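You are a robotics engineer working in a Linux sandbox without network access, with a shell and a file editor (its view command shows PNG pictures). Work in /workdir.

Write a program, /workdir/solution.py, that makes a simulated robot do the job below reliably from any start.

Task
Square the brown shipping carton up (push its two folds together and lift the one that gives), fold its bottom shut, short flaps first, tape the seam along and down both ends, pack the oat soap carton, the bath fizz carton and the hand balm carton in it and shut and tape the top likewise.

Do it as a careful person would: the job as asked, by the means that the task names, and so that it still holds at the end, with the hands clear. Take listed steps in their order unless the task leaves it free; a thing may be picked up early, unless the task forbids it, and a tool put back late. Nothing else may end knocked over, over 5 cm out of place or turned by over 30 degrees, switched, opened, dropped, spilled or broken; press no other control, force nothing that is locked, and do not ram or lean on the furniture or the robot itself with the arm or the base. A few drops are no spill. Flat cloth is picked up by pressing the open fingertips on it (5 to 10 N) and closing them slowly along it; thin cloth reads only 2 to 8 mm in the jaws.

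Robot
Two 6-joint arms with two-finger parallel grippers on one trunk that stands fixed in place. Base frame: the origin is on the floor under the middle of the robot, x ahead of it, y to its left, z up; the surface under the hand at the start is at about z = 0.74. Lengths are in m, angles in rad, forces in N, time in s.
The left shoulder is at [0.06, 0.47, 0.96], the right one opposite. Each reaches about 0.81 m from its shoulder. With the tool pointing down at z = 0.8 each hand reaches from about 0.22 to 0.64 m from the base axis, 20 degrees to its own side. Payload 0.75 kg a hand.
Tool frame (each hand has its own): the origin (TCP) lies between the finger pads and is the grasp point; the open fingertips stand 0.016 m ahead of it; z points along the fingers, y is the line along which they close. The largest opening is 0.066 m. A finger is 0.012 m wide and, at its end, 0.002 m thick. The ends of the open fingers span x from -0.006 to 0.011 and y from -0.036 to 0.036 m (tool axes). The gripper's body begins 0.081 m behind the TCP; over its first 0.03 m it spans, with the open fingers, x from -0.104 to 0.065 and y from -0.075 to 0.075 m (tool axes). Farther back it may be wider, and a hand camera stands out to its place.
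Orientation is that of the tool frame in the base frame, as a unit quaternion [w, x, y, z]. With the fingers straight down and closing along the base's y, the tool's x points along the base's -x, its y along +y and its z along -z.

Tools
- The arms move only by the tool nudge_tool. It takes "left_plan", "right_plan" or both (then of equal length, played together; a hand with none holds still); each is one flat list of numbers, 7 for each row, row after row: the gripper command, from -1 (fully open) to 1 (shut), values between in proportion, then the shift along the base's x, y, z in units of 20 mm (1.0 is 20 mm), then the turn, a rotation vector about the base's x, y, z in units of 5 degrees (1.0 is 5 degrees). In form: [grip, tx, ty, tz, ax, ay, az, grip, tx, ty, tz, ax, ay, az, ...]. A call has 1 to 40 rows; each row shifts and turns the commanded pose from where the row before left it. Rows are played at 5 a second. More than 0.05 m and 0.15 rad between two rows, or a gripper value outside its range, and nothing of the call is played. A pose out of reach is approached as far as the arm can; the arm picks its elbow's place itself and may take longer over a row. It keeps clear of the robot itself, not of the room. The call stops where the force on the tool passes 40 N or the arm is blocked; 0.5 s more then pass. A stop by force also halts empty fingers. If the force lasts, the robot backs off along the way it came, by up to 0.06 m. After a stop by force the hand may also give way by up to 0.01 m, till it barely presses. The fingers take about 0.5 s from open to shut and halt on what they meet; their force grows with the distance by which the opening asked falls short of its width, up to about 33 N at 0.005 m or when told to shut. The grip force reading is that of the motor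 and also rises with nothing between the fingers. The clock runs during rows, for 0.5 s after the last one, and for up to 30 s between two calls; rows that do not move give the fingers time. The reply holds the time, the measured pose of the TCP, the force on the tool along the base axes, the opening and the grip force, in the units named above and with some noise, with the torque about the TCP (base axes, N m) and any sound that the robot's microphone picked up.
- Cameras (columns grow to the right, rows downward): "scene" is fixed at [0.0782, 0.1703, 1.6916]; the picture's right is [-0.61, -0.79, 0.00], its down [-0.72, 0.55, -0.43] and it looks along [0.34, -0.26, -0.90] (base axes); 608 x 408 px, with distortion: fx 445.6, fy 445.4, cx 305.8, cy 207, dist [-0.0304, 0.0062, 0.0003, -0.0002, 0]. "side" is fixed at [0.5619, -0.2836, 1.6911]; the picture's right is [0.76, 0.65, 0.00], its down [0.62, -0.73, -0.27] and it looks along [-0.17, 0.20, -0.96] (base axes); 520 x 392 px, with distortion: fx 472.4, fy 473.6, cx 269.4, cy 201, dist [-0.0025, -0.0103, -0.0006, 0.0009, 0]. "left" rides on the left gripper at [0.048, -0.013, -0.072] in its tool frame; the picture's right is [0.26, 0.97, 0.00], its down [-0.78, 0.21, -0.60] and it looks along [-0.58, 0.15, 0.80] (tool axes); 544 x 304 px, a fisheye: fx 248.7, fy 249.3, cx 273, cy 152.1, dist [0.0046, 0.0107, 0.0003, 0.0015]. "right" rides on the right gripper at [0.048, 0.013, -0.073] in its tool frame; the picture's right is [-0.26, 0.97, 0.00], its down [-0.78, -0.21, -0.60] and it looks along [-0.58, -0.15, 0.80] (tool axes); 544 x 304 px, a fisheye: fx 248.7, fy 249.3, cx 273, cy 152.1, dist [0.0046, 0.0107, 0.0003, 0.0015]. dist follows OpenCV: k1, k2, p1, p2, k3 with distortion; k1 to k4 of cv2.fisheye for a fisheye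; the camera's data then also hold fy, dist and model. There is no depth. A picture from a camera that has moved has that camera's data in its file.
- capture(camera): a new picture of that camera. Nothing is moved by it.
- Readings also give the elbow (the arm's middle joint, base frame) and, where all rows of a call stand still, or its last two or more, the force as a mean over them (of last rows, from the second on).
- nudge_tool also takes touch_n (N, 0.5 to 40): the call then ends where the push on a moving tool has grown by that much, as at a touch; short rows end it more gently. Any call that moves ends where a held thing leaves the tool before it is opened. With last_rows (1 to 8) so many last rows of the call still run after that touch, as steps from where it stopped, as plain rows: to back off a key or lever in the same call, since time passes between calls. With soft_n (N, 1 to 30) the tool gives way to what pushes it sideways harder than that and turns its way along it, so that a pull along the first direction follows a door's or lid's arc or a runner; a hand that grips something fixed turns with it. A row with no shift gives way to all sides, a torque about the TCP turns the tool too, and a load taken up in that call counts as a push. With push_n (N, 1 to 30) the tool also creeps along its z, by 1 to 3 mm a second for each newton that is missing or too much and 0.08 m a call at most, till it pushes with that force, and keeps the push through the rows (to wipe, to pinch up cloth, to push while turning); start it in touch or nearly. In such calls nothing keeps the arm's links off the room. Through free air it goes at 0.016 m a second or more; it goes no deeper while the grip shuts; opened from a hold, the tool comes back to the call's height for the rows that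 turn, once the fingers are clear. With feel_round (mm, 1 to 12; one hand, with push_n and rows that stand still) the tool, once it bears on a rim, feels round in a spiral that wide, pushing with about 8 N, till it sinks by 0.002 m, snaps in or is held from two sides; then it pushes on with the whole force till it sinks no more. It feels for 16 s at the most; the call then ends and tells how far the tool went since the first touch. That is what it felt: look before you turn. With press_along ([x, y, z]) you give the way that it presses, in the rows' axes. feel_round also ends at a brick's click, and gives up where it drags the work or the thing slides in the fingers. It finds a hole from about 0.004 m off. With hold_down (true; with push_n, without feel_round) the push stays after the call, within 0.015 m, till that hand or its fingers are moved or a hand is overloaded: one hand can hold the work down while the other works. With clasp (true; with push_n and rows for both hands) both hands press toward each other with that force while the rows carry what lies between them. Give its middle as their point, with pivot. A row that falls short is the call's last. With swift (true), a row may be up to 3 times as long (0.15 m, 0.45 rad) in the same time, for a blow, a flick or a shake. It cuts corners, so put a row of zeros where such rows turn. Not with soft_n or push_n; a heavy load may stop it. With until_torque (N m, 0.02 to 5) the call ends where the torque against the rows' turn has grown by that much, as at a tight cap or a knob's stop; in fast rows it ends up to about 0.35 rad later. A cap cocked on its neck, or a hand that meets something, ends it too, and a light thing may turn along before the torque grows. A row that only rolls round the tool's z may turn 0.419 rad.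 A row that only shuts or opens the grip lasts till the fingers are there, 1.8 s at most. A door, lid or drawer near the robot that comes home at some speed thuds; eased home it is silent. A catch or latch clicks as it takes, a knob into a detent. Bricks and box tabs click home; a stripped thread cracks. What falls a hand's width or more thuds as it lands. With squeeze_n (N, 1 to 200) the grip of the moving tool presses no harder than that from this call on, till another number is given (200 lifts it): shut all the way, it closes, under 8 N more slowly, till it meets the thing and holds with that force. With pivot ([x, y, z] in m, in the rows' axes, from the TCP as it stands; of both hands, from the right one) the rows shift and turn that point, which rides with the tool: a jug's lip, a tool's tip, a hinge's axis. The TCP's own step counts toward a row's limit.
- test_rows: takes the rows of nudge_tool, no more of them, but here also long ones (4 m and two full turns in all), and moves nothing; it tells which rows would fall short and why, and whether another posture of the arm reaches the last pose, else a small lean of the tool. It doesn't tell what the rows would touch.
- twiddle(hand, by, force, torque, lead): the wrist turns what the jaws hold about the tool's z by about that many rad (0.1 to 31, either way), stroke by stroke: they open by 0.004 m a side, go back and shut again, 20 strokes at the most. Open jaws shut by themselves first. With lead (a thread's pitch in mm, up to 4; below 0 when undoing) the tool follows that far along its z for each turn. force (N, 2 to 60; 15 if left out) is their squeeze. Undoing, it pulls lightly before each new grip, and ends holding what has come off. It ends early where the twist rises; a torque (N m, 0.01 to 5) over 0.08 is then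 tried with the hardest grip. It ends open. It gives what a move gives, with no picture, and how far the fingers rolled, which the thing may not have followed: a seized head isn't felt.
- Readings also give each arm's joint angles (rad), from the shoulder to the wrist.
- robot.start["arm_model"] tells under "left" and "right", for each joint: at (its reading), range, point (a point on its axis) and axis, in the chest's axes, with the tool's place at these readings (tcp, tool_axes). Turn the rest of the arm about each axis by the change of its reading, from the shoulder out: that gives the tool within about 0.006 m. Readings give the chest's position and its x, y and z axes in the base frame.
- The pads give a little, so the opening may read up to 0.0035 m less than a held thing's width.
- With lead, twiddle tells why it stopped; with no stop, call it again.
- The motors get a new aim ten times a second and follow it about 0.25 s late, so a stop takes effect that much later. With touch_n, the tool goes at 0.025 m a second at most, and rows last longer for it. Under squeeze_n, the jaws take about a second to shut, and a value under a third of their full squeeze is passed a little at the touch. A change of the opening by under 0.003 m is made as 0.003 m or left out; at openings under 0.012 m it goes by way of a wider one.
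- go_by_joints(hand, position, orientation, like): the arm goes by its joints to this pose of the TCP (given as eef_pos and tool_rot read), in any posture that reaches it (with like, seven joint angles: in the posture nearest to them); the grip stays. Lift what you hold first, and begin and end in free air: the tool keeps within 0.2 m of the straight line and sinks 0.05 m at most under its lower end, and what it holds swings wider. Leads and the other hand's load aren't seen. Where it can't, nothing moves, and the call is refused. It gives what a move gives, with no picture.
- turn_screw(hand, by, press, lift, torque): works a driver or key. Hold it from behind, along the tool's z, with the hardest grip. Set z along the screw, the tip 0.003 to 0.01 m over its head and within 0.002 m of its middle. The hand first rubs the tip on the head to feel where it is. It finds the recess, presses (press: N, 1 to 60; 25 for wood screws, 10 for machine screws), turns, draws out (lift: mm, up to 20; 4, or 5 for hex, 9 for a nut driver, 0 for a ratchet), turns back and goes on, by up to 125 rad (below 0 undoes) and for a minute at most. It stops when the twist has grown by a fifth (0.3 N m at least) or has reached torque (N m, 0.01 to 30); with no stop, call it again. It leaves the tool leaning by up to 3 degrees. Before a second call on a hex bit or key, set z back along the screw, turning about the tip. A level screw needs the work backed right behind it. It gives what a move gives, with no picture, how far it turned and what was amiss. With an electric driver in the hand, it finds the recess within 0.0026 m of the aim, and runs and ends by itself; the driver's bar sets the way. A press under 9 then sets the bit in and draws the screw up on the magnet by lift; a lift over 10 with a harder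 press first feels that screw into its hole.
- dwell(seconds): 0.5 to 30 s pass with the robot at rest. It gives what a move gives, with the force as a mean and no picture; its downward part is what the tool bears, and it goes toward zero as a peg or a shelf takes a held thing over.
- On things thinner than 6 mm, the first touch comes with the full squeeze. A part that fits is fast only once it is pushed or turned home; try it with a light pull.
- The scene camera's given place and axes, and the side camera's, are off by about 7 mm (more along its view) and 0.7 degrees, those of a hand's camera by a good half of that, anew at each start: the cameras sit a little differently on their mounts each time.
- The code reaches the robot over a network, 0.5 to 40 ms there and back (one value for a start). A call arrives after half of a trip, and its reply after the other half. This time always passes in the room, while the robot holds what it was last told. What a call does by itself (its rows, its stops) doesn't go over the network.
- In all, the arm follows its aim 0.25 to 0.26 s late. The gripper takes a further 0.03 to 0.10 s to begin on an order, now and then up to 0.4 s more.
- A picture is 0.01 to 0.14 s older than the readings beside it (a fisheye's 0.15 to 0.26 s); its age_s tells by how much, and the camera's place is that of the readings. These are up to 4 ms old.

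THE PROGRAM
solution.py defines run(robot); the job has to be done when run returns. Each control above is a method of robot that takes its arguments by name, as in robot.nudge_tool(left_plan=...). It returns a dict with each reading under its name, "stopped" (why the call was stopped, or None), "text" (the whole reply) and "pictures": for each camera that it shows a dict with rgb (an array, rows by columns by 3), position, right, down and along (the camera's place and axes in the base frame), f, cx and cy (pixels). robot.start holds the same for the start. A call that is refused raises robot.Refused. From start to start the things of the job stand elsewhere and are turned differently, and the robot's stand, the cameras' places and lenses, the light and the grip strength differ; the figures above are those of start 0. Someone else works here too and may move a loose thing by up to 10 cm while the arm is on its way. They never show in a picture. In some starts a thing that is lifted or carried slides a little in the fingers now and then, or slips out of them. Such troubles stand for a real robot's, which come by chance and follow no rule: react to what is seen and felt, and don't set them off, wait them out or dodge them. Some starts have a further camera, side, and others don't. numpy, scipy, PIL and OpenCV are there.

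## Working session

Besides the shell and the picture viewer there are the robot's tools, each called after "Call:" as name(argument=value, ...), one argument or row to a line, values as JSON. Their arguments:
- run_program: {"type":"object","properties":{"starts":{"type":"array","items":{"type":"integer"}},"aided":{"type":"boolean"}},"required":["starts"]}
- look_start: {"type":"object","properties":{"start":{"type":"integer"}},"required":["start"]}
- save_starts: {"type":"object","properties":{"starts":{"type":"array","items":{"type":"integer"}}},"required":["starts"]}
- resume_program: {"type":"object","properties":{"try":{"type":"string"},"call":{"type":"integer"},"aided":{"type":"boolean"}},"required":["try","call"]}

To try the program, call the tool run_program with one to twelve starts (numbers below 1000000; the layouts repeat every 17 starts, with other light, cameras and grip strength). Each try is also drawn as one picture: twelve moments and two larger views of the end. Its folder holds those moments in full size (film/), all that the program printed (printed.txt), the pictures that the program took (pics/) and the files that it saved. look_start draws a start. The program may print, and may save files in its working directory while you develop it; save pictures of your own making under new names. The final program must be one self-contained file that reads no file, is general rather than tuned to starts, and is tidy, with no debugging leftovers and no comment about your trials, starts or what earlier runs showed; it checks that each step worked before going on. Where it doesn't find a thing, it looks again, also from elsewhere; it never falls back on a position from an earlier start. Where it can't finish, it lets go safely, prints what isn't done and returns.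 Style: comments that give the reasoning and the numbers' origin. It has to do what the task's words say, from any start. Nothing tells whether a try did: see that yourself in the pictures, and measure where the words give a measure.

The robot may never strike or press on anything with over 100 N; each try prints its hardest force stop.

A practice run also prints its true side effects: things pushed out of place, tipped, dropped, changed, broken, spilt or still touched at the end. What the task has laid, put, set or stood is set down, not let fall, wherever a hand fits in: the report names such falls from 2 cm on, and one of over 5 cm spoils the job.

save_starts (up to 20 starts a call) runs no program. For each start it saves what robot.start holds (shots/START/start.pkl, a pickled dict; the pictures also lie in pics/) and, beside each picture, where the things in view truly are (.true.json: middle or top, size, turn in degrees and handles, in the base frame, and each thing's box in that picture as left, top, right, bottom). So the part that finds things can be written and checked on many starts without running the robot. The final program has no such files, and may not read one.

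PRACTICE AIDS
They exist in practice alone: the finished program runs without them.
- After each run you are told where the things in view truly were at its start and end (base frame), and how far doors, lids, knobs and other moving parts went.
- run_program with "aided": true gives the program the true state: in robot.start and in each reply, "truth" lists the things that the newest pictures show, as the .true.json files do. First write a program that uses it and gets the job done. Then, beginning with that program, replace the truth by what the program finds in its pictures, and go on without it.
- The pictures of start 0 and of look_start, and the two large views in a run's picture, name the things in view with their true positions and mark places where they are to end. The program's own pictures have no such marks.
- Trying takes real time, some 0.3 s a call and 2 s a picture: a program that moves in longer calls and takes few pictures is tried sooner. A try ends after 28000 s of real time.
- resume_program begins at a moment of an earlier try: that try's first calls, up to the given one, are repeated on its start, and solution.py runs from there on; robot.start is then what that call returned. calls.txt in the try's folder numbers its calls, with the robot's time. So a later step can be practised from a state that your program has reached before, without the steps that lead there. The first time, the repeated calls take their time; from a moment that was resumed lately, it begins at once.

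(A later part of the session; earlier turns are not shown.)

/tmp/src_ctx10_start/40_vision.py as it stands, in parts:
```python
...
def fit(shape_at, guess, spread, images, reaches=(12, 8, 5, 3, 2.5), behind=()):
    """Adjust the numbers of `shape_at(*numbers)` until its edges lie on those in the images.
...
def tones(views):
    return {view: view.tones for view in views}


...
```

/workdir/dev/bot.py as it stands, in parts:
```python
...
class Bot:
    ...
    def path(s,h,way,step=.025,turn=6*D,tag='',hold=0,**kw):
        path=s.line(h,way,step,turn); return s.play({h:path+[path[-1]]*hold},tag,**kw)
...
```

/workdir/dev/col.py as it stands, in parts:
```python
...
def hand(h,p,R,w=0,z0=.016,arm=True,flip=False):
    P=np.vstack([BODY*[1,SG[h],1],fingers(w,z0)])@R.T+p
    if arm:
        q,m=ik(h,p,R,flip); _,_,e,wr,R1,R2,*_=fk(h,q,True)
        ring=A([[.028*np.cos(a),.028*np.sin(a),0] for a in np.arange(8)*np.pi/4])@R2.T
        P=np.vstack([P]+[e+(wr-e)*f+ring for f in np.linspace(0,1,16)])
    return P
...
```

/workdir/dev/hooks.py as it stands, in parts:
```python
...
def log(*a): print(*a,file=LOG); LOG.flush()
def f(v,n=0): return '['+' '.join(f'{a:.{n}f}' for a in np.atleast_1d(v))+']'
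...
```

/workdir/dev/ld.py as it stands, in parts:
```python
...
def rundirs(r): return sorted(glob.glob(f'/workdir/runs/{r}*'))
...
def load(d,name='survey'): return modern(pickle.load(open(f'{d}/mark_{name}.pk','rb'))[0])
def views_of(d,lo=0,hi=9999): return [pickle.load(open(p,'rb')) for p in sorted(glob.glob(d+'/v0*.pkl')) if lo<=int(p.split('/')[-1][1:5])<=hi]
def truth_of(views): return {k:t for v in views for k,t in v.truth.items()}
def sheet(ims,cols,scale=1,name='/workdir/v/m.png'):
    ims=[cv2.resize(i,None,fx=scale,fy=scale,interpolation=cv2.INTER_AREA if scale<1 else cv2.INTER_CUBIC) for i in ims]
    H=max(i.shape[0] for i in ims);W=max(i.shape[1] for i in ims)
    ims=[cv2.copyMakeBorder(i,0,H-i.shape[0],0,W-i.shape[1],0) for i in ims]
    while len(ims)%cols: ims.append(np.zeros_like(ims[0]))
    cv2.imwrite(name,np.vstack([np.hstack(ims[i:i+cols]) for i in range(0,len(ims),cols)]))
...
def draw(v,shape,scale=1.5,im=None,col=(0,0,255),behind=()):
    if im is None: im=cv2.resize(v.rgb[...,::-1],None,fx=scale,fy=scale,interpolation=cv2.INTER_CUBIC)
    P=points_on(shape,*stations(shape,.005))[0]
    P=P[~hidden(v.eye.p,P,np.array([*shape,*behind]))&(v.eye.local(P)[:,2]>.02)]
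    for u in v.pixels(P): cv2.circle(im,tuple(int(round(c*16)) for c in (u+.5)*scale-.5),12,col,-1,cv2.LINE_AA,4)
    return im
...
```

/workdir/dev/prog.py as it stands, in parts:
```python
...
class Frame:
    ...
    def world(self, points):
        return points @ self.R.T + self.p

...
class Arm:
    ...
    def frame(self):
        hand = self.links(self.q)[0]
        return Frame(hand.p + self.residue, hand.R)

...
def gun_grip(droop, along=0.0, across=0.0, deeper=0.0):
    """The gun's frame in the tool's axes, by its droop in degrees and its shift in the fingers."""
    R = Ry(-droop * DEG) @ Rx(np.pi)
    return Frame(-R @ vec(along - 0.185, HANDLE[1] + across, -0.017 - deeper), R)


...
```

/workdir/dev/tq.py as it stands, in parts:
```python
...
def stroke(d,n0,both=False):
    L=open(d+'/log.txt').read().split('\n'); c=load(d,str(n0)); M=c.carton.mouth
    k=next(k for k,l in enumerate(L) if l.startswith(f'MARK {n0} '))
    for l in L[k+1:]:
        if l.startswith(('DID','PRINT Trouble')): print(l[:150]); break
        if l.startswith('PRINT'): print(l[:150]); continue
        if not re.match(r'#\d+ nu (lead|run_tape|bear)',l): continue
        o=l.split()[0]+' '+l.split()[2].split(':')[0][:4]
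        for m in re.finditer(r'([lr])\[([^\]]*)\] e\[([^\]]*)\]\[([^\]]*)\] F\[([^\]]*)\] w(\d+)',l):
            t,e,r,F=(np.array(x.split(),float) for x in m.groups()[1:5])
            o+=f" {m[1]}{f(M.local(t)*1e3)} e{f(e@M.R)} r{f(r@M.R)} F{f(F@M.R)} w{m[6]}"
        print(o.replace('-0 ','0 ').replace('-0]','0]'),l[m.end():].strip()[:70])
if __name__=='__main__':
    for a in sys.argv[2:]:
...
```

View /workdir/v/m.png

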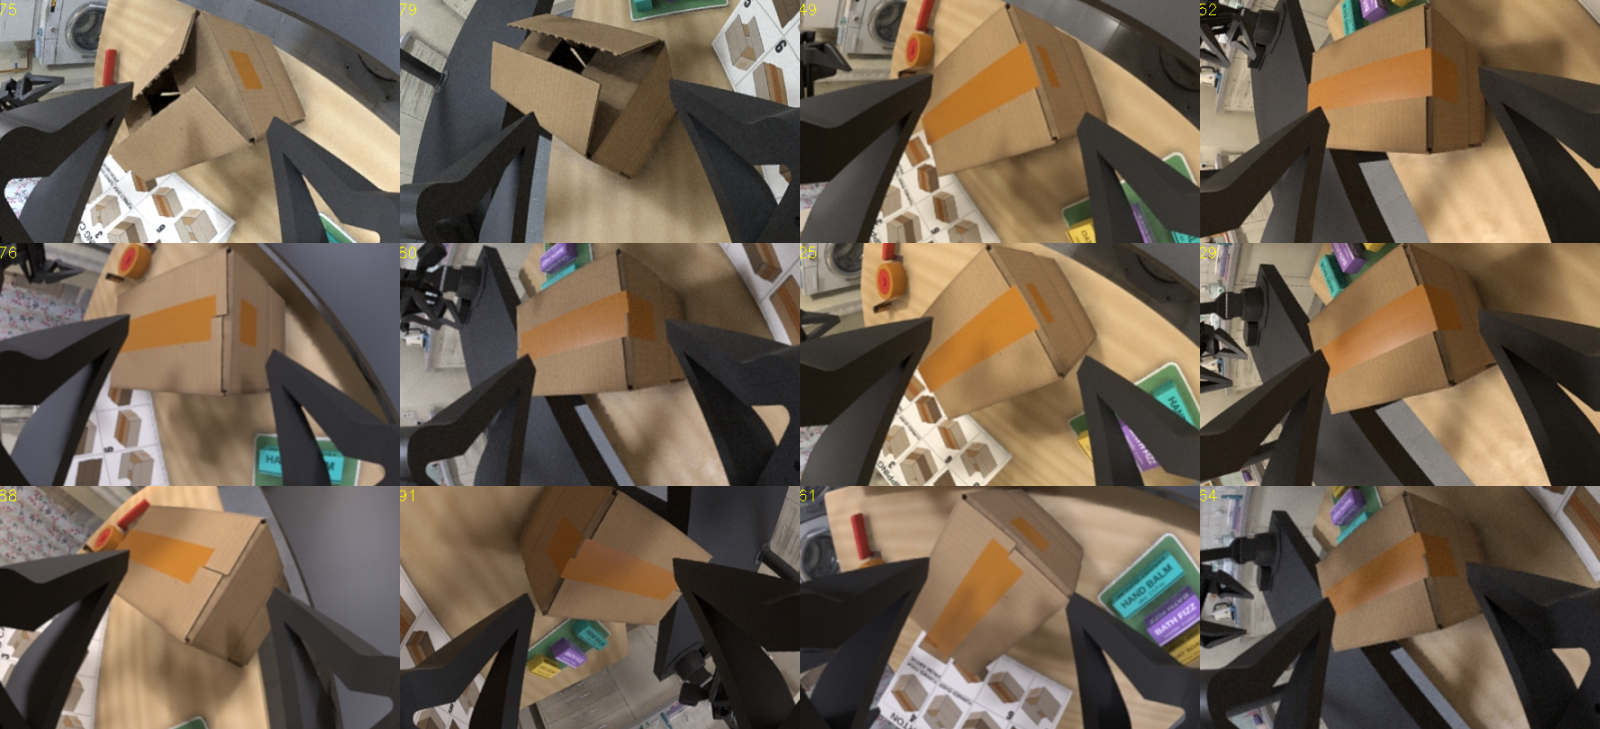

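```bash
cd /workdir/dev; cat > gv.py <<'EOF'
"""gv.py run start/call ...: held-gun views with the logged fit"""
from ld import *
def gun_views(run):
    for d in rundirs(run):
        n=0
        for l in open(d+'/log.txt'):
            if l.startswith('#'): n=int(l.split()[0][1:])
            if l.startswith('   grip'):
                p=f'{d}/v{n:04d}_right.pkl'
                if os.path.exists(p):
                    g=np.array(l.split('[')[1].split(']')[0].split(),float); yield d.split('start')[-1],n,pickle.load(open(p,'rb')),np.r_[g[0],g[1:]/1e3]
if __name__=='__main__':
    ims=[]; shape=np.vstack([GUN_SHAPE,ROLL_RIMS])
    for s,n,v,g in gun_views(sys.argv[1]):
        if f'{s}/{n}' in sys.argv[2:]:
            im=draw(v,(v.hand@gun_grip(*g)).world(shape),1.0); ims.append(cv2.putText(im,f'{s}/{n}',(4,16),0,.55,(0,255,255),1))
        elif not sys.argv[2:]: print(f'{s}/{n}',f(g*[1,1e3,1e3,1e3][:len(g)],1),end='; ')
    if ims: sheet(ims,3,1)
EOF
python gv.py 067
```

```text
10/265 [48.5 0.2 -1.2 -1.6]; 10/270 [49.0 0.8 -0.3 -0.6]; 10/717 [47.9 -0.2 -1.2 -1.3]; 10/722 [49.9 -2.1 -0.6 -3.9]; 11/573 [48.1 3.2 1.3 0.5]; 11/578 [49.1 3.5 1.3 1.6]; 12/282 [49.3 2.8 1.9 0.3]; 12/287 [49.5 2.9 1.8 0.4]; 12/783 [49.8 2.7 1.9 -0.3]; 14/370 [48.3 3.4 1.7 1.7]; 14/377 [48.6 3.2 1.7 1.6]; 14/843 [47.8 3.6 1.8 2.0]; 14/848 [46.3 3.3 1.7 -0.8]; 16/377 [47.5 4.6 2.0 2.5]; 3/393 [51.2 1.1 -0.4 -6.5]; 3/397 [49.2 2.9 -1.0 -2.5]; 3/550 [48.9 -0.9 -0.3 -1.6]; 3/556 [49.2 -1.6 -0.7 -1.6]; 3/1298 [52.5 -4.3 -1.0 -9.5]; 3/1302 [53.4 -13.6 -0.4 -4.6]; 4/270 [47.8 3.8 2.3 4.4]; 4/277 [48.2 1.9 -0.3 3.1]; 4/414 [47.9 3.1 -0.3 2.7]; 4/419 [48.5 -11.4 -0.3 -5.9]; 4/688 [47.8 2.2 0.2 3.1]; 4/693 [47.2 1.5 0.1 2.3]; 4/1240 [47.3 -7.1 -0.9 -2.7]; 4/1245 [47.7 0.7 -0.5 3.0]; 4/1360 [45.0 -3.1 -0.8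 -0.9]; 5/282 [51.2 -0.7 0.7 3.7]; 5/287 [45.5 2.2 0.9 6.4]; 5/497 [47.8 2.3 0.9 2.5]; 5/502 [47.6 2.0 0.8 2.3]; 6/241 [48.7 3.4 1.5 0.4]; 6/248 [49.3 4.1 1.4 0.9]; 7/257 [47.7 1.9 1.1 2.7]; 7/265 [47.8 1.6 1.1 2.8]; 7/753 [48.0 3.0 1.2 2.3]; 7/759 [48.1 2.8 1.0 2.2]; 9/293 [47.2 2.1 1.2 2.7]; 9/299 [46.9 1.7 1.2 2.5]; 9/535 [47.9 3.8 1.2 2.7]; 9/541 [47.6 3.1 1.2 2.4]; 
```

```bash
cd /workdir/dev; python gv.py 067 3/393 3/397 3/1302 4/419 4/277 7/265 && python - <<'EOF'
import cv2; im=cv2.imread('/workdir/v/m.png'); print(im.shape)
EOF
```

```text
(608, 1632, 3)
```

View /workdir/v/m.png

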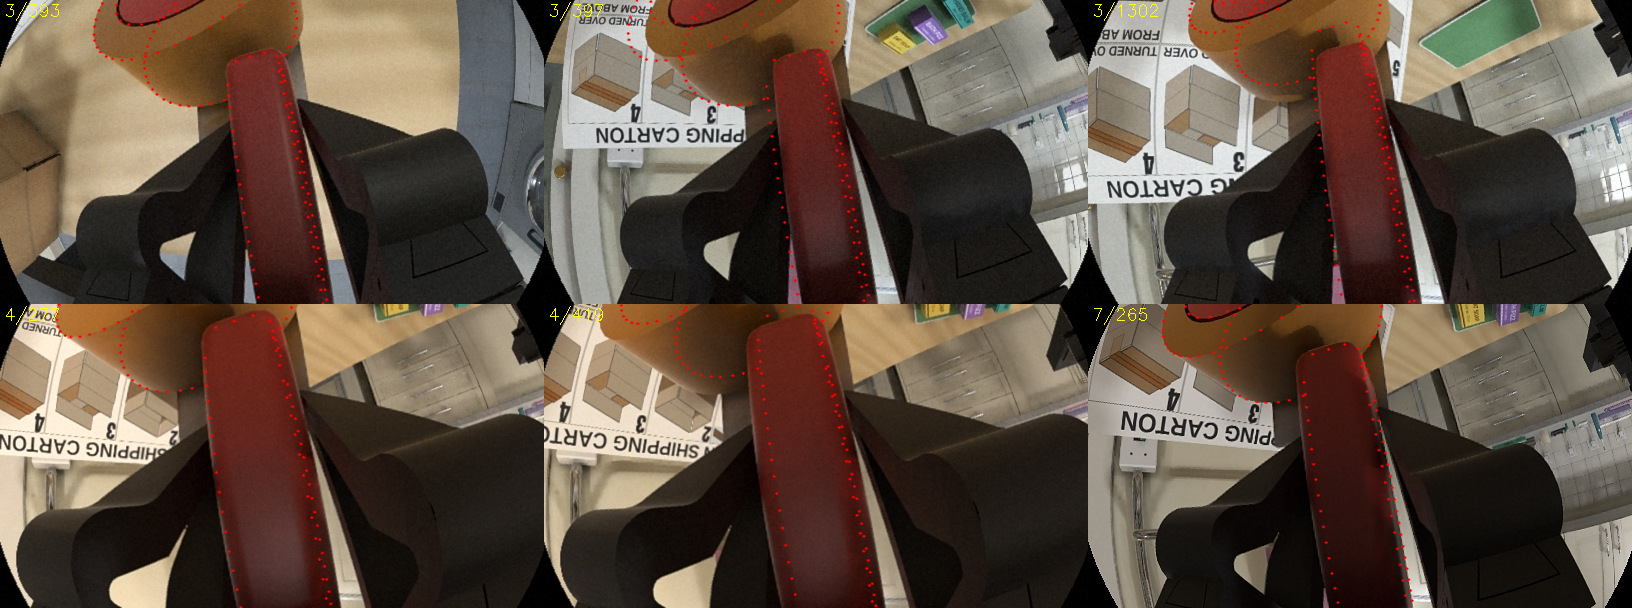

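```bash
cd /workdir/dev; sed -n '/^def painted/,$p' ../src/40_vision.py; grep -n "COLOURS" -A8 ../src/40_vision.py | head -14; cat > g2.py <<'EOF'
from gv import *
shape=np.vstack([GUN_SHAPE,ROLL_RIMS])
for s,n,v,g in gun_views('067'):
    o=[]
    for along in (0,-.012,.012):
        nb,fd,_=fit(lambda *n:(v.hand@gun_grip(*n)).world(shape),(DROOP,along,0,0),(4,.008,.001,.005),tones([v]),(16,12,8,5,3))
        o.append(f"{f(nb*[1,1e3,1e3,1e3])}{fd:.2f}")
    nb,fd,_=fit(lambda *n:(v.hand@gun_grip(*n)).world(shape),(48,0.002,0.001,0.001),(1.5,.005,.001,.003),tones([v]),(16,12,8,5,3))
    print(f'{s}/{n}',*o,'|',f"{f(nb*[1,1e3,1e3,1e3])}{fd:.2f}")
EOF
python g2.py | sed 's/-0 /0 /g;s/-0]/0]/g' | grep "^3/\|^4/\|^5/2\|^7/2\|^10/7\|^14/8"
```

```text
def painted(views, colour):
    """For each view an image that is 1 on the colour and 0 elsewhere, with the print filled in."""
    return {view: cv2.morphologyEx(np.clip(np.min(COLOURS[colour](view.warmth, view.tint), 0) / 0.12 + 0.5, 0, 1),
                                   cv2.MORPH_CLOSE, np.ones((5, 5), np.uint8)) for view in views}


def patches(images, middle, reach, height):
    """Patches of a level plane on which most views show the colour, largest first."""
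    grid = level_grid(middle, reach, height, 0.004)
    votes, seen = np.zeros(grid.shape[:2]), 0.3
    for view, image in images.items():
        colour, valid = view.read(image, view.pixels(grid))
        valid = valid * unit(view.eye.p - grid)[..., 2] ** 2  # steep views tell the most
        votes, seen = votes + valid * colour, seen + valid
    count, labels = cv2.connectedComponents((votes / seen > 0.5).astype(np.uint8))
    return sorted((grid[labels == k] for k in range(1, count) if (labels == k).sum() > 25), key=len, reverse=True)
157:COLOURS = {"yellow": lambda w, t: (-0.11 - t, (w - 0.3) / 2, t + 0.43 * w + 0.12),
158-           "purple": lambda w, t: (t - 0.13, 0.05 - w),
159-           "teal": lambda w, t: ((-0.35 - w) / 2, -0.15 - t),
160-           "red": lambda w, t: ((t - 0.25) / 2, (w - 0.5) / 2),
161-           "orange": lambda w, t: ((w - 0.75) / 2, t + 0.17)}
162-
163-
164-def painted(views, colour):
165-    """For each view an image that is 1 on the colour and 0 elsewhere, with the print filled in."""
166:    return {view: cv2.morphologyEx(np.clip(np.min(COLOURS[colour](view.warmth, view.tint), 0) / 0.12 + 0.5, 0, 1),
167-                                   cv2.MORPH_CLOSE, np.ones((5, 5), np.uint8)) for view in views}
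168-
169-
170-def patches(images, middle, reach, height):
10/717 [48 0 -1 -1]0.51 [50 -11 -1 5]0.31 [48 2 0 1]0.47 | [48 3 2 2]0.56
10/722 [50 -2 -1 -4]0.52 [52 -9 0 1]0.31 [50 9 0 -4]0.30 | [49 1 2 -2]0.58
14/843 [48 4 2 2]0.61 [48 -6 2 1]0.38 [48 4 2 2]0.61 | [48 4 2 2]0.61
14/848 [47 3 2 1]0.53 [48 -10 2 -1]0.41 [46 3 2 -1]0.54 | [47 3 2 1]0.49
3/393 [51 1 0 -7]0.53 [52 -14 0 -4]0.34 [51 1 0 -6]0.53 | [51 3 2 -5]0.68
3/397 [49 3 -1 -3]0.44 [51 -12 -1 -4]0.36 [51 15 0 2]0.36 | [48 4 2 -1]0.45
3/550 [49 -1 0 -2]0.52 [50 -14 0 2]0.36 [46 2 0 -8]0.29 | [49 1 2 0]0.65
3/556 [49 -2 -1 -2]0.54 [47 -10 -1 -3]0.33 [48 10 -1 -2]0.33 | [48 1 2 0]0.61
3/1298 [52 -4 -1 -9]0.57 [55 -16 -1 -3]0.49 [52 11 -1 2]0.28 | [47 3 2 -1]0.36
3/1302 [46 1 -1 0]0.35 [53 -14 0 -5]0.37 [48 5 0 -2]0.25 | [48 3 1 1]0.30
4/270 [48 4 2 4]0.66 [46 -8 -1 -5]0.43 [48 2 0 -4]0.43 | [48 4 2 4]0.66
4/277 [48 2 0 3]0.47 [48 -7 0 -4]0.32 [44 5 0 -2]0.35 | [46 3 2 3]0.64
4/414 [48 3 0 3]0.44 [48 -12 0 -2]0.33 [49 4 0 -2]0.38 | [48 5 2 4]0.67
4/419 [47 2 0 2]0.38 [49 -11 0 -6]0.39 [46 4 0 -5]0.37 | [47 4 2 3]0.64
4/688 [48 2 0 3]0.44 [49 -8 -1 -2]0.32 [51 5 0 -5]0.25 | [47 4 2 4]0.65
4/693 [47 1 0 2]0.49 [47 -16 0 -6]0.35 [45 14 0 -3]0.30 | [47 3 2 3]0.61
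4/1240 [48 2 1 4]0.32 [47 -7 -1 -3]0.45 [46 10 0 -4]0.38 | [48 3 2 5]0.64
4/1245 [48 1 0 3]0.59 [45 -5 0 -3]0.41 [45 11 0 -4]0.40 | [47 2 2 3]0.64
4/1360 [48 1 0 2]0.43 [45 -3 -1 -1]0.44 [47 8 0 -3]0.25 | [48 2 2 3]0.66
5/282 [46 3 1 7]0.47 [51 -1 1 4]0.47 [49 6 1 -1]0.25 | [47 1 1 5]0.45
5/287 [45 2 1 6]0.48 [50 -3 1 1]0.36 [49 15 1 2]0.28 | [46 1 1 5]0.49
7/257 [48 2 1 3]0.56 [51 -22 1 -1]0.39 [45 7 0 -2]0.26 | [48 2 1 3]0.59
7/265 [48 2 1 3]0.59 [45 -6 1 1]0.38 [50 15 1 -3]0.31 | [48 2 1 3]0.61
```

```bash
cd /workdir/dev; cat > g2.py <<'EOF'
from gv import *
shape=np.vstack([GUN_SHAPE,ROLL_RIMS])
starts=[(48,3,2),(51,3,-5),(54,3,-11),(48,-6,2),(48,12,2),(51,-6,-5),(51,12,-5)]
for s,n,v,g in gun_views(sys.argv[1]):
    R=[]
    for d,a,e in starts:
        nb,fd,_=fit(lambda *n:(v.hand@gun_grip(*n)).world(shape),(d,a/1e3,.002,e/1e3),(2,.005,.001,.004),tones([v]),(12,8,5,3)); R.append((fd,nb))
    k=int(np.argmax([r[0] for r in R]))
    print(f'{s}/{n}',f"{f(R[0][1]*[1,1e3,1e3,1e3])}{R[0][0]:.2f}",*([k,f"{f(R[k][1]*[1,1e3,1e3,1e3])}{R[k][0]:.2f}"] if R[k][0]>R[0][0]+.02 else []),end='; ')
EOF
python g2.py 067 | sed 's/-0 /0 /g;s/-0]/0]/g'; echo; python g2.py 065 | sed 's/-0 /0 /g;s/-0]/0]/g'
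```

```text
10/265 [48 3 3 1]0.68; 10/270 [49 3 2 1]0.67; 10/717 [48 3 3 2]0.55 1 [48 3 2 2]0.60; 10/722 [49 0 3 -2]0.60; 11/573 [48 3 1 1]0.68; 11/578 [49 3 1 2]0.56; 12/282 [49 3 2 0]0.61; 12/287 [50 3 2 1]0.60; 12/783 [49 2 2 -1]0.60; 14/370 [48 3 2 2]0.63; 14/377 [49 3 2 2]0.60; 14/843 [48 4 2 2]0.62; 14/848 [47 3 2 1]0.48; 16/377 [47 5 2 3]0.61; 3/393 [48 5 2 1]0.43 6 [50 4 2 -6]0.66; 3/397 [48 3 2 -1]0.42 1 [53 0 2 -8]0.65; 3/550 [49 1 2 0]0.66; 3/556 [48 1 2 0]0.61; 3/1298 [47 2 2 -1]0.39 2 [52 -1 2 -8]0.63; 3/1302 [47 4 3 1]0.39 1 [53 -1 2 -7]0.73; 4/270 [48 4 2 4]0.65; 4/277 [46 3 2 3]0.67; 4/414 [48 5 2 4]0.66; 4/419 [47 4 2 3]0.64; 4/688 [47 4 2 4]0.65; 4/693 [47 3 2 3]0.61; 4/1240 [48 4 2 5]0.61; 4/1245 [47 2 2 3]0.60; 4/1360 [48 3 2 3]0.64 3 [48 2 2 3]0.69; 5/282 [46 3 1 7]0.52; 5/287 [46 2 1 6]0.51; 5/497 [48 2 1 3]0.54; 5/502 [47 2 1 2]0.52; 6/241 [49 3 2 0]0.68; 6/248 [49 4 1 1]0.56; 7/257 [48 2 1 3]0.60; 7/265 [48 2 1 3]0.63; 7/753 [48 3 1 2]0.58 4 [48 3 1 2]0.60; 7/759 [48 3 1 2]0.63; 9/293 [47 2 1 3]0.63; 9/299 [47 2 1 3]0.55; 9/535 [48 4 1 3]0.62; 9/541 [47 3 1 2]0.53; 
0/263 [49 4 1 0]0.62 1 [49 4 1 0]0.64; 0/268 [49 4 1 0]0.55; 0/777 [48 4 1 1]0.62; 0/781 [48 4 1 1]0.53 1 [48 4 1 1]0.56; 0/915 [48 1 1 1]0.60; 0/921 [48 0 1 0]0.54 1 [49 0 1 0]0.57; 0/1042 [49 2 1 1]0.57 1 [49 2 1 1]0.60; 0/1048 [48 1 1 1]0.51 1 [48 1 1 1]0.56; 13/278 [51 5 1 -2]0.59; 13/284 [51 5 1 -2]0.58 5 [51 5 1 -2]0.60; 13/767 [52 6 1 -3]0.61 2 [52 7 1 -3]0.63; 13/772 [51 6 1 -3]0.60; 15/332 [49 3 1 1]0.59; 15/337 [49 3 2 2]0.47 1 [49 2 1 1]0.57; 15/504 [50 2 1 0]0.58; 15/581 [50 1 1 1]0.57; 15/588 [49 1 1 0]0.56; 15/1046 [49 2 1 1]0.62; 15/1053 [49 2 1 0]0.56; 2/282 [50 4 1 0]0.67; 2/288 [49 3 1 0]0.60; 2/841 [49 2 1 1]0.66 3 [48 2 1 1]0.68; 2/846 [48 2 1 1]0.60; 5/258 [47 1 1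 5]0.58; 5/343 [47 2 1 4]0.53; 5/463 [46 1 1 6]0.61; 
```

```bash
cd /workdir; W=330 ./st 067_start12 775 830 | cut -c1-330 | grep -v "^   find" | head -20; W=200 ./st 067_start16 370 410 | grep -v "^   find"; grep "^#38[0-9] go" runs/067_start16/log.txt | cut -c1-220; cd dev; python - <<'EOF'
from ld import *
ims=[cv2.imread(f'/workdir/runs/067_start{s}/s{n:04d}.png') for s,n in ((12,785),(12,824),(16,386),(16,405))]
sheet(ims,2,1)
EOF
```

```text
   there tape [0.1 -1.5 -0.4] -0.0
#776 nu fetch_gun:1794 t1097 r[0.527 -0.628 0.793] e[0 -1 2][0 -0 -0] F[-0 -1 1] w51 
#777 nu fetch_gun:1795 t1098 r[0.527 -0.628 0.791] e[0 -1 0][0 -0 -0] F[1 0 0] w51 
#778 nu fetch_gun:1796 t1100 r[0.526 -0.628 0.751] e[-0 -1 0][-0 -0 -0] F[-0 0 2] w51 
#779 nu fetch_gun:1798 t1102 r[0.526 -0.627 0.750] e[-0 -0 -1][-0 -0 -0] F[0 0 4] w22 
#780 nu fetch_gun:1804 t1109 r[0.438 -0.633 0.891] e[-3 2 -9][0 1 0] F[3 -0 -6] w22 
#781 nu fetch_gun:1805 t1110 r[0.437 -0.632 0.891] e[-4 3 -9][0 1 0] F[3 -2 -5] w22 
   grip [49.8 2.7 1.9 -0.3]
DID fetch_gun
REFUSED go_by_joints:546 the tape gun slipped out of the right hand
PRINT Trouble while closing its top: the tape gun slipped out of the right hand
#785 ca peek:47 t1113   C[0.419, -0.089, 0.792] y-42 t90 bB90 bT90 bW92 fB90 fT90 lB90 lT90 lW88 rT90 rW88 bath[0.401, -0.153, 0.766] y50 t6 hand[0.37, -0.141, 0.799] y49 t18 oat [0.367, -0.107, 0.762] y45 t6
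STEP closing its top recover wall 1032s
#786 nu back_off:2149 t1120 l[0.350 -0.124 0.992] e[3 -3 12][-1 -1 0] F[-1 2 -1] w66 | r[0.570 -0.391 1.082] e[-1 2 7][-0 -1 1] F[-4 0 -1] w0 
PRINT Trouble while closing its top: cannot find the tape gun
#824 ca peek:47 t1157   C[0.42, -0.089, 0.792] y-42 t90 bB90 bT53 bW92 fB90 fT53 lB90 lT90 lW88 rT89 rW88 bath[0.401, -0.153, 0.766] y50 t6 hand[0.37, -0.141, 0.799] y49 t18 oat [0.367, -0.107, 0.762] y45 t6 red [0.532, -0.423, 0.767] y103 t176
STEP closing its top recover wall 1069s
#825 nu back_off:2149 t1160 l[0.184 -0.110 0.977] e[-1 -0 -3][0 0 -0] F[-1 4 -2] w66 | r[0.438 -0.564 0.996] e[-1 -0 1][-0 -0 -0] F[-2 2 -0] w66 
#370 nu fetch_gun:1795 t493 r[0.430 -0.602 0.791] e[-0 -0 -0][0 -0 0] F[-0 -0 1] w50 
#371 nu fetch_gun:1796 t495 r[0.429 -0.601 0.750] e[-1 1 -1][0 -0 0] F[0 -1 1] w50 
#372 nu fetch_gun:1797 t496 r[0.431 -0.602 0.751] e[0 -0 -0][0 0 0] F[-2 0 1] w50 
#373 nu fetch_gun:1798 t499 r[0.432 -0.602 0.751] e[1 0 0][-0 0 -0] F[-3 1 0] w22 
#374 nu fetch_gun:1804 t504 r[0.431 -0.600 0.894] e[-2 2 -6][0 2 0] F[2 -0 -7] w22 
#375 nu fetch_gun:1805 t506 r[0.431 -0.601 0.895] e[-2 1 -5][0 1 0] F[1 -1 -6] w22 
   grip [47.5 4.6 2.0 2.5]
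DID fetch_gun
   grip [47.5 4.6 2.0 2.5]
PRINT Trouble while closing its bottom: stopped in row 3 (right hand): the arm was blocked;
#386 ca peek:47 t519   C[0.307, -0.22, 0.866] y-35 t90 bB90 bT2 bW90 fB90 fT0 lB90 lT-0 lW90 rB92 rW90 bath[0.444, 0.112, 0.768] y82 t0 hand[0.364, 0.119, 0.765] y82 t0 oat [0.523, 0.086, 0.764] y82 t
STEP closing its bottom recover wall 499s
#387 nu back_off:2149 t523 l[0.323 -0.133 0.985] e[2 -1 5][-1 -0 0] F[-0 -2 -2] w66 | r[0.552 -0.259 1.204] e[2 -2 5][1 -4 0] F[1 0 -5] w22 
PRINT Trouble while closing its bottom: something holds the right hand back
#395 ca peek:47 t533   C[0.306, -0.221, 0.866] y-35 t90 bath[0.444, 0.112, 0.768] y82 t0 hand[0.364, 0.119, 0.765] y82 t0 oat [0.523, 0.086, 0.764] y82 t0 red [0.58, -0.627, 1.06] y2 t47
STEP closing its bottom recover wall 514s
#396 nu back_off:2149 t539 l[0.293 0.478 1.034] e[-0 -1 -1][-0 0 0] F[1 -1 0] w66 | r[0.533 -0.663 1.083] e[-16 5 -12][-0 -1 -0] F[0 0 -7] w22 
PRINT Trouble while closing its bottom: stopped (right hand): the arm was blocked;
#400 ca peek:47 t543   C[0.306, -0.221, 0.866] y-35 t90 bath[0.444, 0.112, 0.768] y82 t0 cart[0.664, -0.282, 0.873] y-91 t0 hand[0.364, 0.119, 0.765] y82 t0 oat [0.523, 0.086, 0.764] y82 t0 red [0.565
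STEP closing its bottom recover wall 524s
#401 nu back_off:2149 t546 l[0.296 0.478 1.038] e[1 1 5][0 -1 0] F[0 0 -2] w66 | r[0.519 -0.673 1.092] e[-0 -0 -0][0 0 0] F[-0 -0 -4] w22  right hand out of reach, approached as far as the arm can: ro
PRINT Trouble while closing its bottom: stopped (right hand): the force on the tool passed its limit at 49 N (the readings are from after the stop);
#405 ca peek:47 t550   C[0.306, -0.221, 0.866] y-35 t90 rW89 bath[0.444, 0.112, 0.768] y82 t0 cart[0.664, -0.282, 0.873] y-91 t0 hand[0.364, 0.119, 0.765] y82 t0 oat [0.523, 0.086, 0.764] y82 t0 red [
#380 go go_by_joints:546 t511 r[0.534 -0.459 1.213] e[-3 1 3][0 0 0] F[-3 1 -7] w22 
#381 go go_by_joints:546 t514 r[0.525 -0.254 1.255] e[-3 2 6][0 1 0] F[3 1 -0] w22 
#382 go go_by_joints:546 t516 r[0.542 -0.245 1.210] e[-21 -10 44][-3 6 1] F[11 3 7] w22 
#383 go go_by_joints:546 t517 r[0.542 -0.245 1.210] e[-6 5 144][-1 7 3] F[10 3 8] w22 
#388 go go_by_joints:546 t524 l[0.438 0.199 1.032] e[1 1 -3][0 0 0] F[2 -3 1] w66 
#389 go go_by_joints:546 t525 l[0.301 0.450 1.032] e[1 0 2][-0 -0 -0] F[3 0 0] w66 
```

View /workdir/v/m.png

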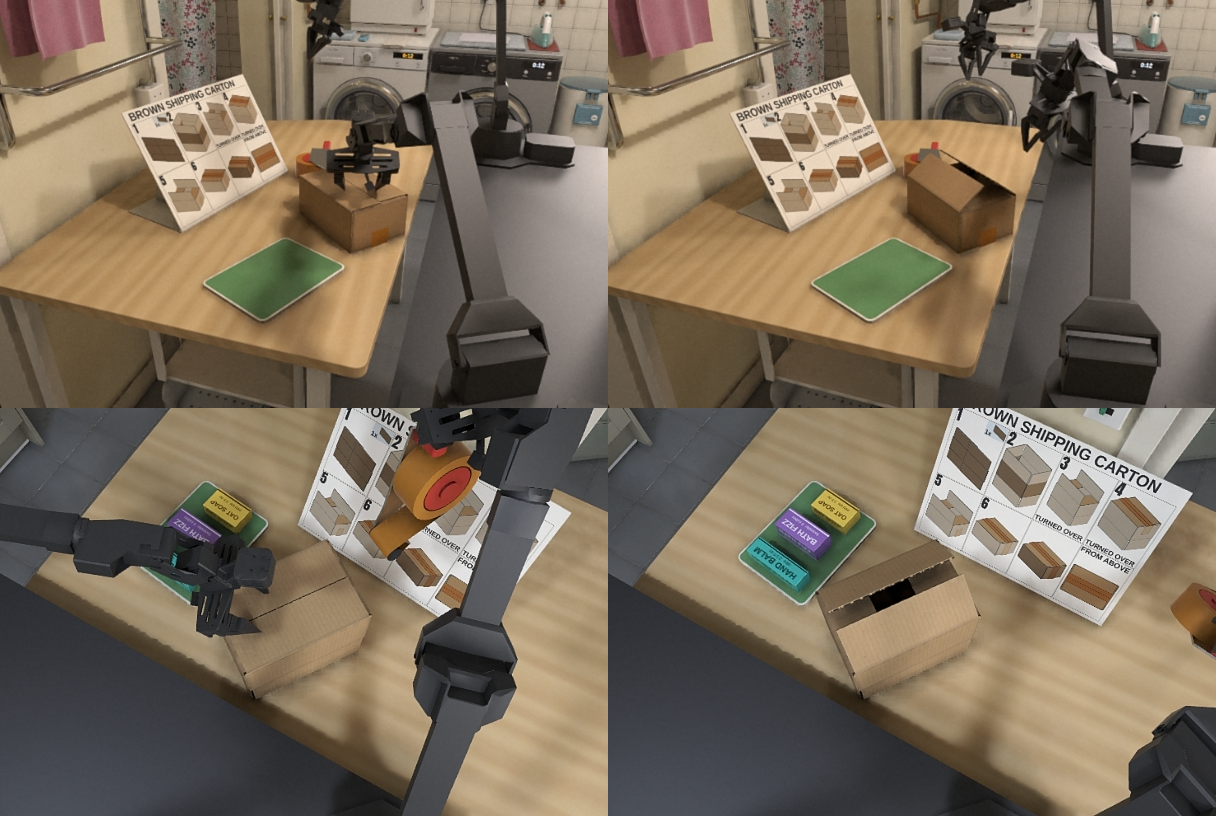

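```bash
cd /workdir; grep "^#3[7-9][0-9] go\|^#40[0-9] go\|^#38[4-5] \|^#39[0-4] nu" runs/067_start16/log.txt | cut -c1-200; grep "^#400 ca\|^#405 ca\|#395 ca" runs/067_start16/log.txt | cut -c150-400; cd dev; python - <<'EOF'
from ld import *
for d in rundirs('067'):
    c=load(d,'69'); b=c.things['leaflet'][0]; V=views_of(d,0,69); T=truth_of(V).get('carton leaflet')
    P=b.frame.world(np.array(list(itertools.product((-1,1),(-1,1),(-1,))))*b.half)
    print(d[-7:],'block x',f(P[:,0].min()*1e3),f(P[:,0].max()*1e3),'y',f(P[:,1].min()*1e3),f(P[:,1].max()*1e3),'z',f(P[:,2].min()*1e3),f(P[:,2].max()*1e3),T and (T['centre'],T.get('size'),T.get('tilt'),T['yaw']))
EOF
```

```text
#378 go go_by_joints:546 t508 r[0.442 -0.587 0.968] e[1 1 -1][-0 0 0] F[1 -2 -6] w22 
#379 go go_by_joints:546 t509 r[0.448 -0.633 1.153] e[-0 -0 2][0 -0 0] F[0 0 -6] w22 
#380 go go_by_joints:546 t511 r[0.534 -0.459 1.213] e[-3 1 3][0 0 0] F[-3 1 -7] w22 
#381 go go_by_joints:546 t514 r[0.525 -0.254 1.255] e[-3 2 6][0 1 0] F[3 1 -0] w22 
#382 go go_by_joints:546 t516 r[0.542 -0.245 1.210] e[-21 -10 44][-3 6 1] F[11 3 7] w22 
#383 go go_by_joints:546 t517 r[0.542 -0.245 1.210] e[-6 5 144][-1 7 3] F[10 3 8] w22 
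#384 nu init:43 t518 r[0.544 -0.243 1.190] e[-0 -0 -0][0 0 0] F[6 2 2] w22 stopped in row 3 (right hand): the arm was blocked; the commanded pose is now the measured one
#385 nu init:43 t519 l[0.320 -0.132 0.922] e[3 3 3][0 -0 -0] F[4 -5 15] w66 
#388 go go_by_joints:546 t524 l[0.438 0.199 1.032] e[1 1 -3][0 0 0] F[2 -3 1] w66 
#389 go go_by_joints:546 t525 l[0.301 0.450 1.032] e[1 0 2][-0 -0 -0] F[3 0 0] w66 
#390 go go_by_joints:546 t527 r[0.497 -0.296 1.216] e[-1 1 -5][-2 7 2] F[10 2 5] w22 
#391 go go_by_joints:546 t529 r[0.548 -0.456 1.160] e[29 5 15][1 10 1] F[12 -1 8] w22 
#392 go go_by_joints:546 t531 r[0.546 -0.641 1.072] e[92 -29 -17][6 14 1] F[12 -5 5] w22 
#393 go go_by_joints:546 t532 r[0.546 -0.641 1.072] e[80 -28 82][5 18 1] F[12 -5 4] w22 
#394 go go_by_joints:546 t533 r[0.546 -0.641 1.072] e[80 -32 125][4 18 1] F[11 -4 4] w22 
#397 go go_by_joints:546 t540 l[0.299 0.450 1.029] e[-1 -0 -1][-0 0 -0] F[-1 -0 -0] w66 
#398 go go_by_joints:546 t542 r[0.531 -0.655 1.108] e[16 -13 -19][1 5 0] F[0 -1 -6] w22 
#399 go go_by_joints:546 t543 r[0.512 -0.641 0.981] e[-0 -0 -0][0 0 0] F[3 -2 -3] w22 stopped (right hand): the arm was blocked; the commanded pose is now the measured one
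#402 go go_by_joints:546 t546 l[0.302 0.450 1.033] e[2 0 3][0 -1 -0] F[0 -1 -0] w66 
#403 go go_by_joints:546 t548 r[0.530 -0.663 1.103] e[11 -12 -0][2 5 0] F[3 -0 -2] w22 
#404 go go_by_joints:546 t550 r[0.504 -0.632 0.908] e[-0 -0 -0][0 0 0] F[7 -4 -2] w22 stopped (right hand): the force on the tool passed its limit at 49 N (the readings are from after the stop); the c
82 t0 red [0.58, -0.627, 1.06] y2 t47
 y82 t0 oat [0.523, 0.086, 0.764] y82 t0 red [0.565, -0.633, 0.995] y4 t46
.765] y82 t0 oat [0.523, 0.086, 0.764] y82 t0 red [0.564, -0.628, 0.927] y2 t38
_start1 block x [637] [846] y [-501] [-48] z [726] [1029] ([0.753, -0.279, 0.873], [0.42, 0.193, 0.265], 0, -86.0)Traceback (most recent call last):
  File "<stdin>", line 3, in <module>
  File "/workdir/dev/ld.py", line 6, in load
    def load(d,name='survey'): return modern(pickle.load(open(f'{d}/mark_{name}.pk','rb'))[0])
                                                         ~~~~^^^^^^^^^^^^^^^^^^^^^^^^^^^^
FileNotFoundError: [Errno 2] No such file or directory: '/workdir/runs/067_start10/mark_69.pk'
```

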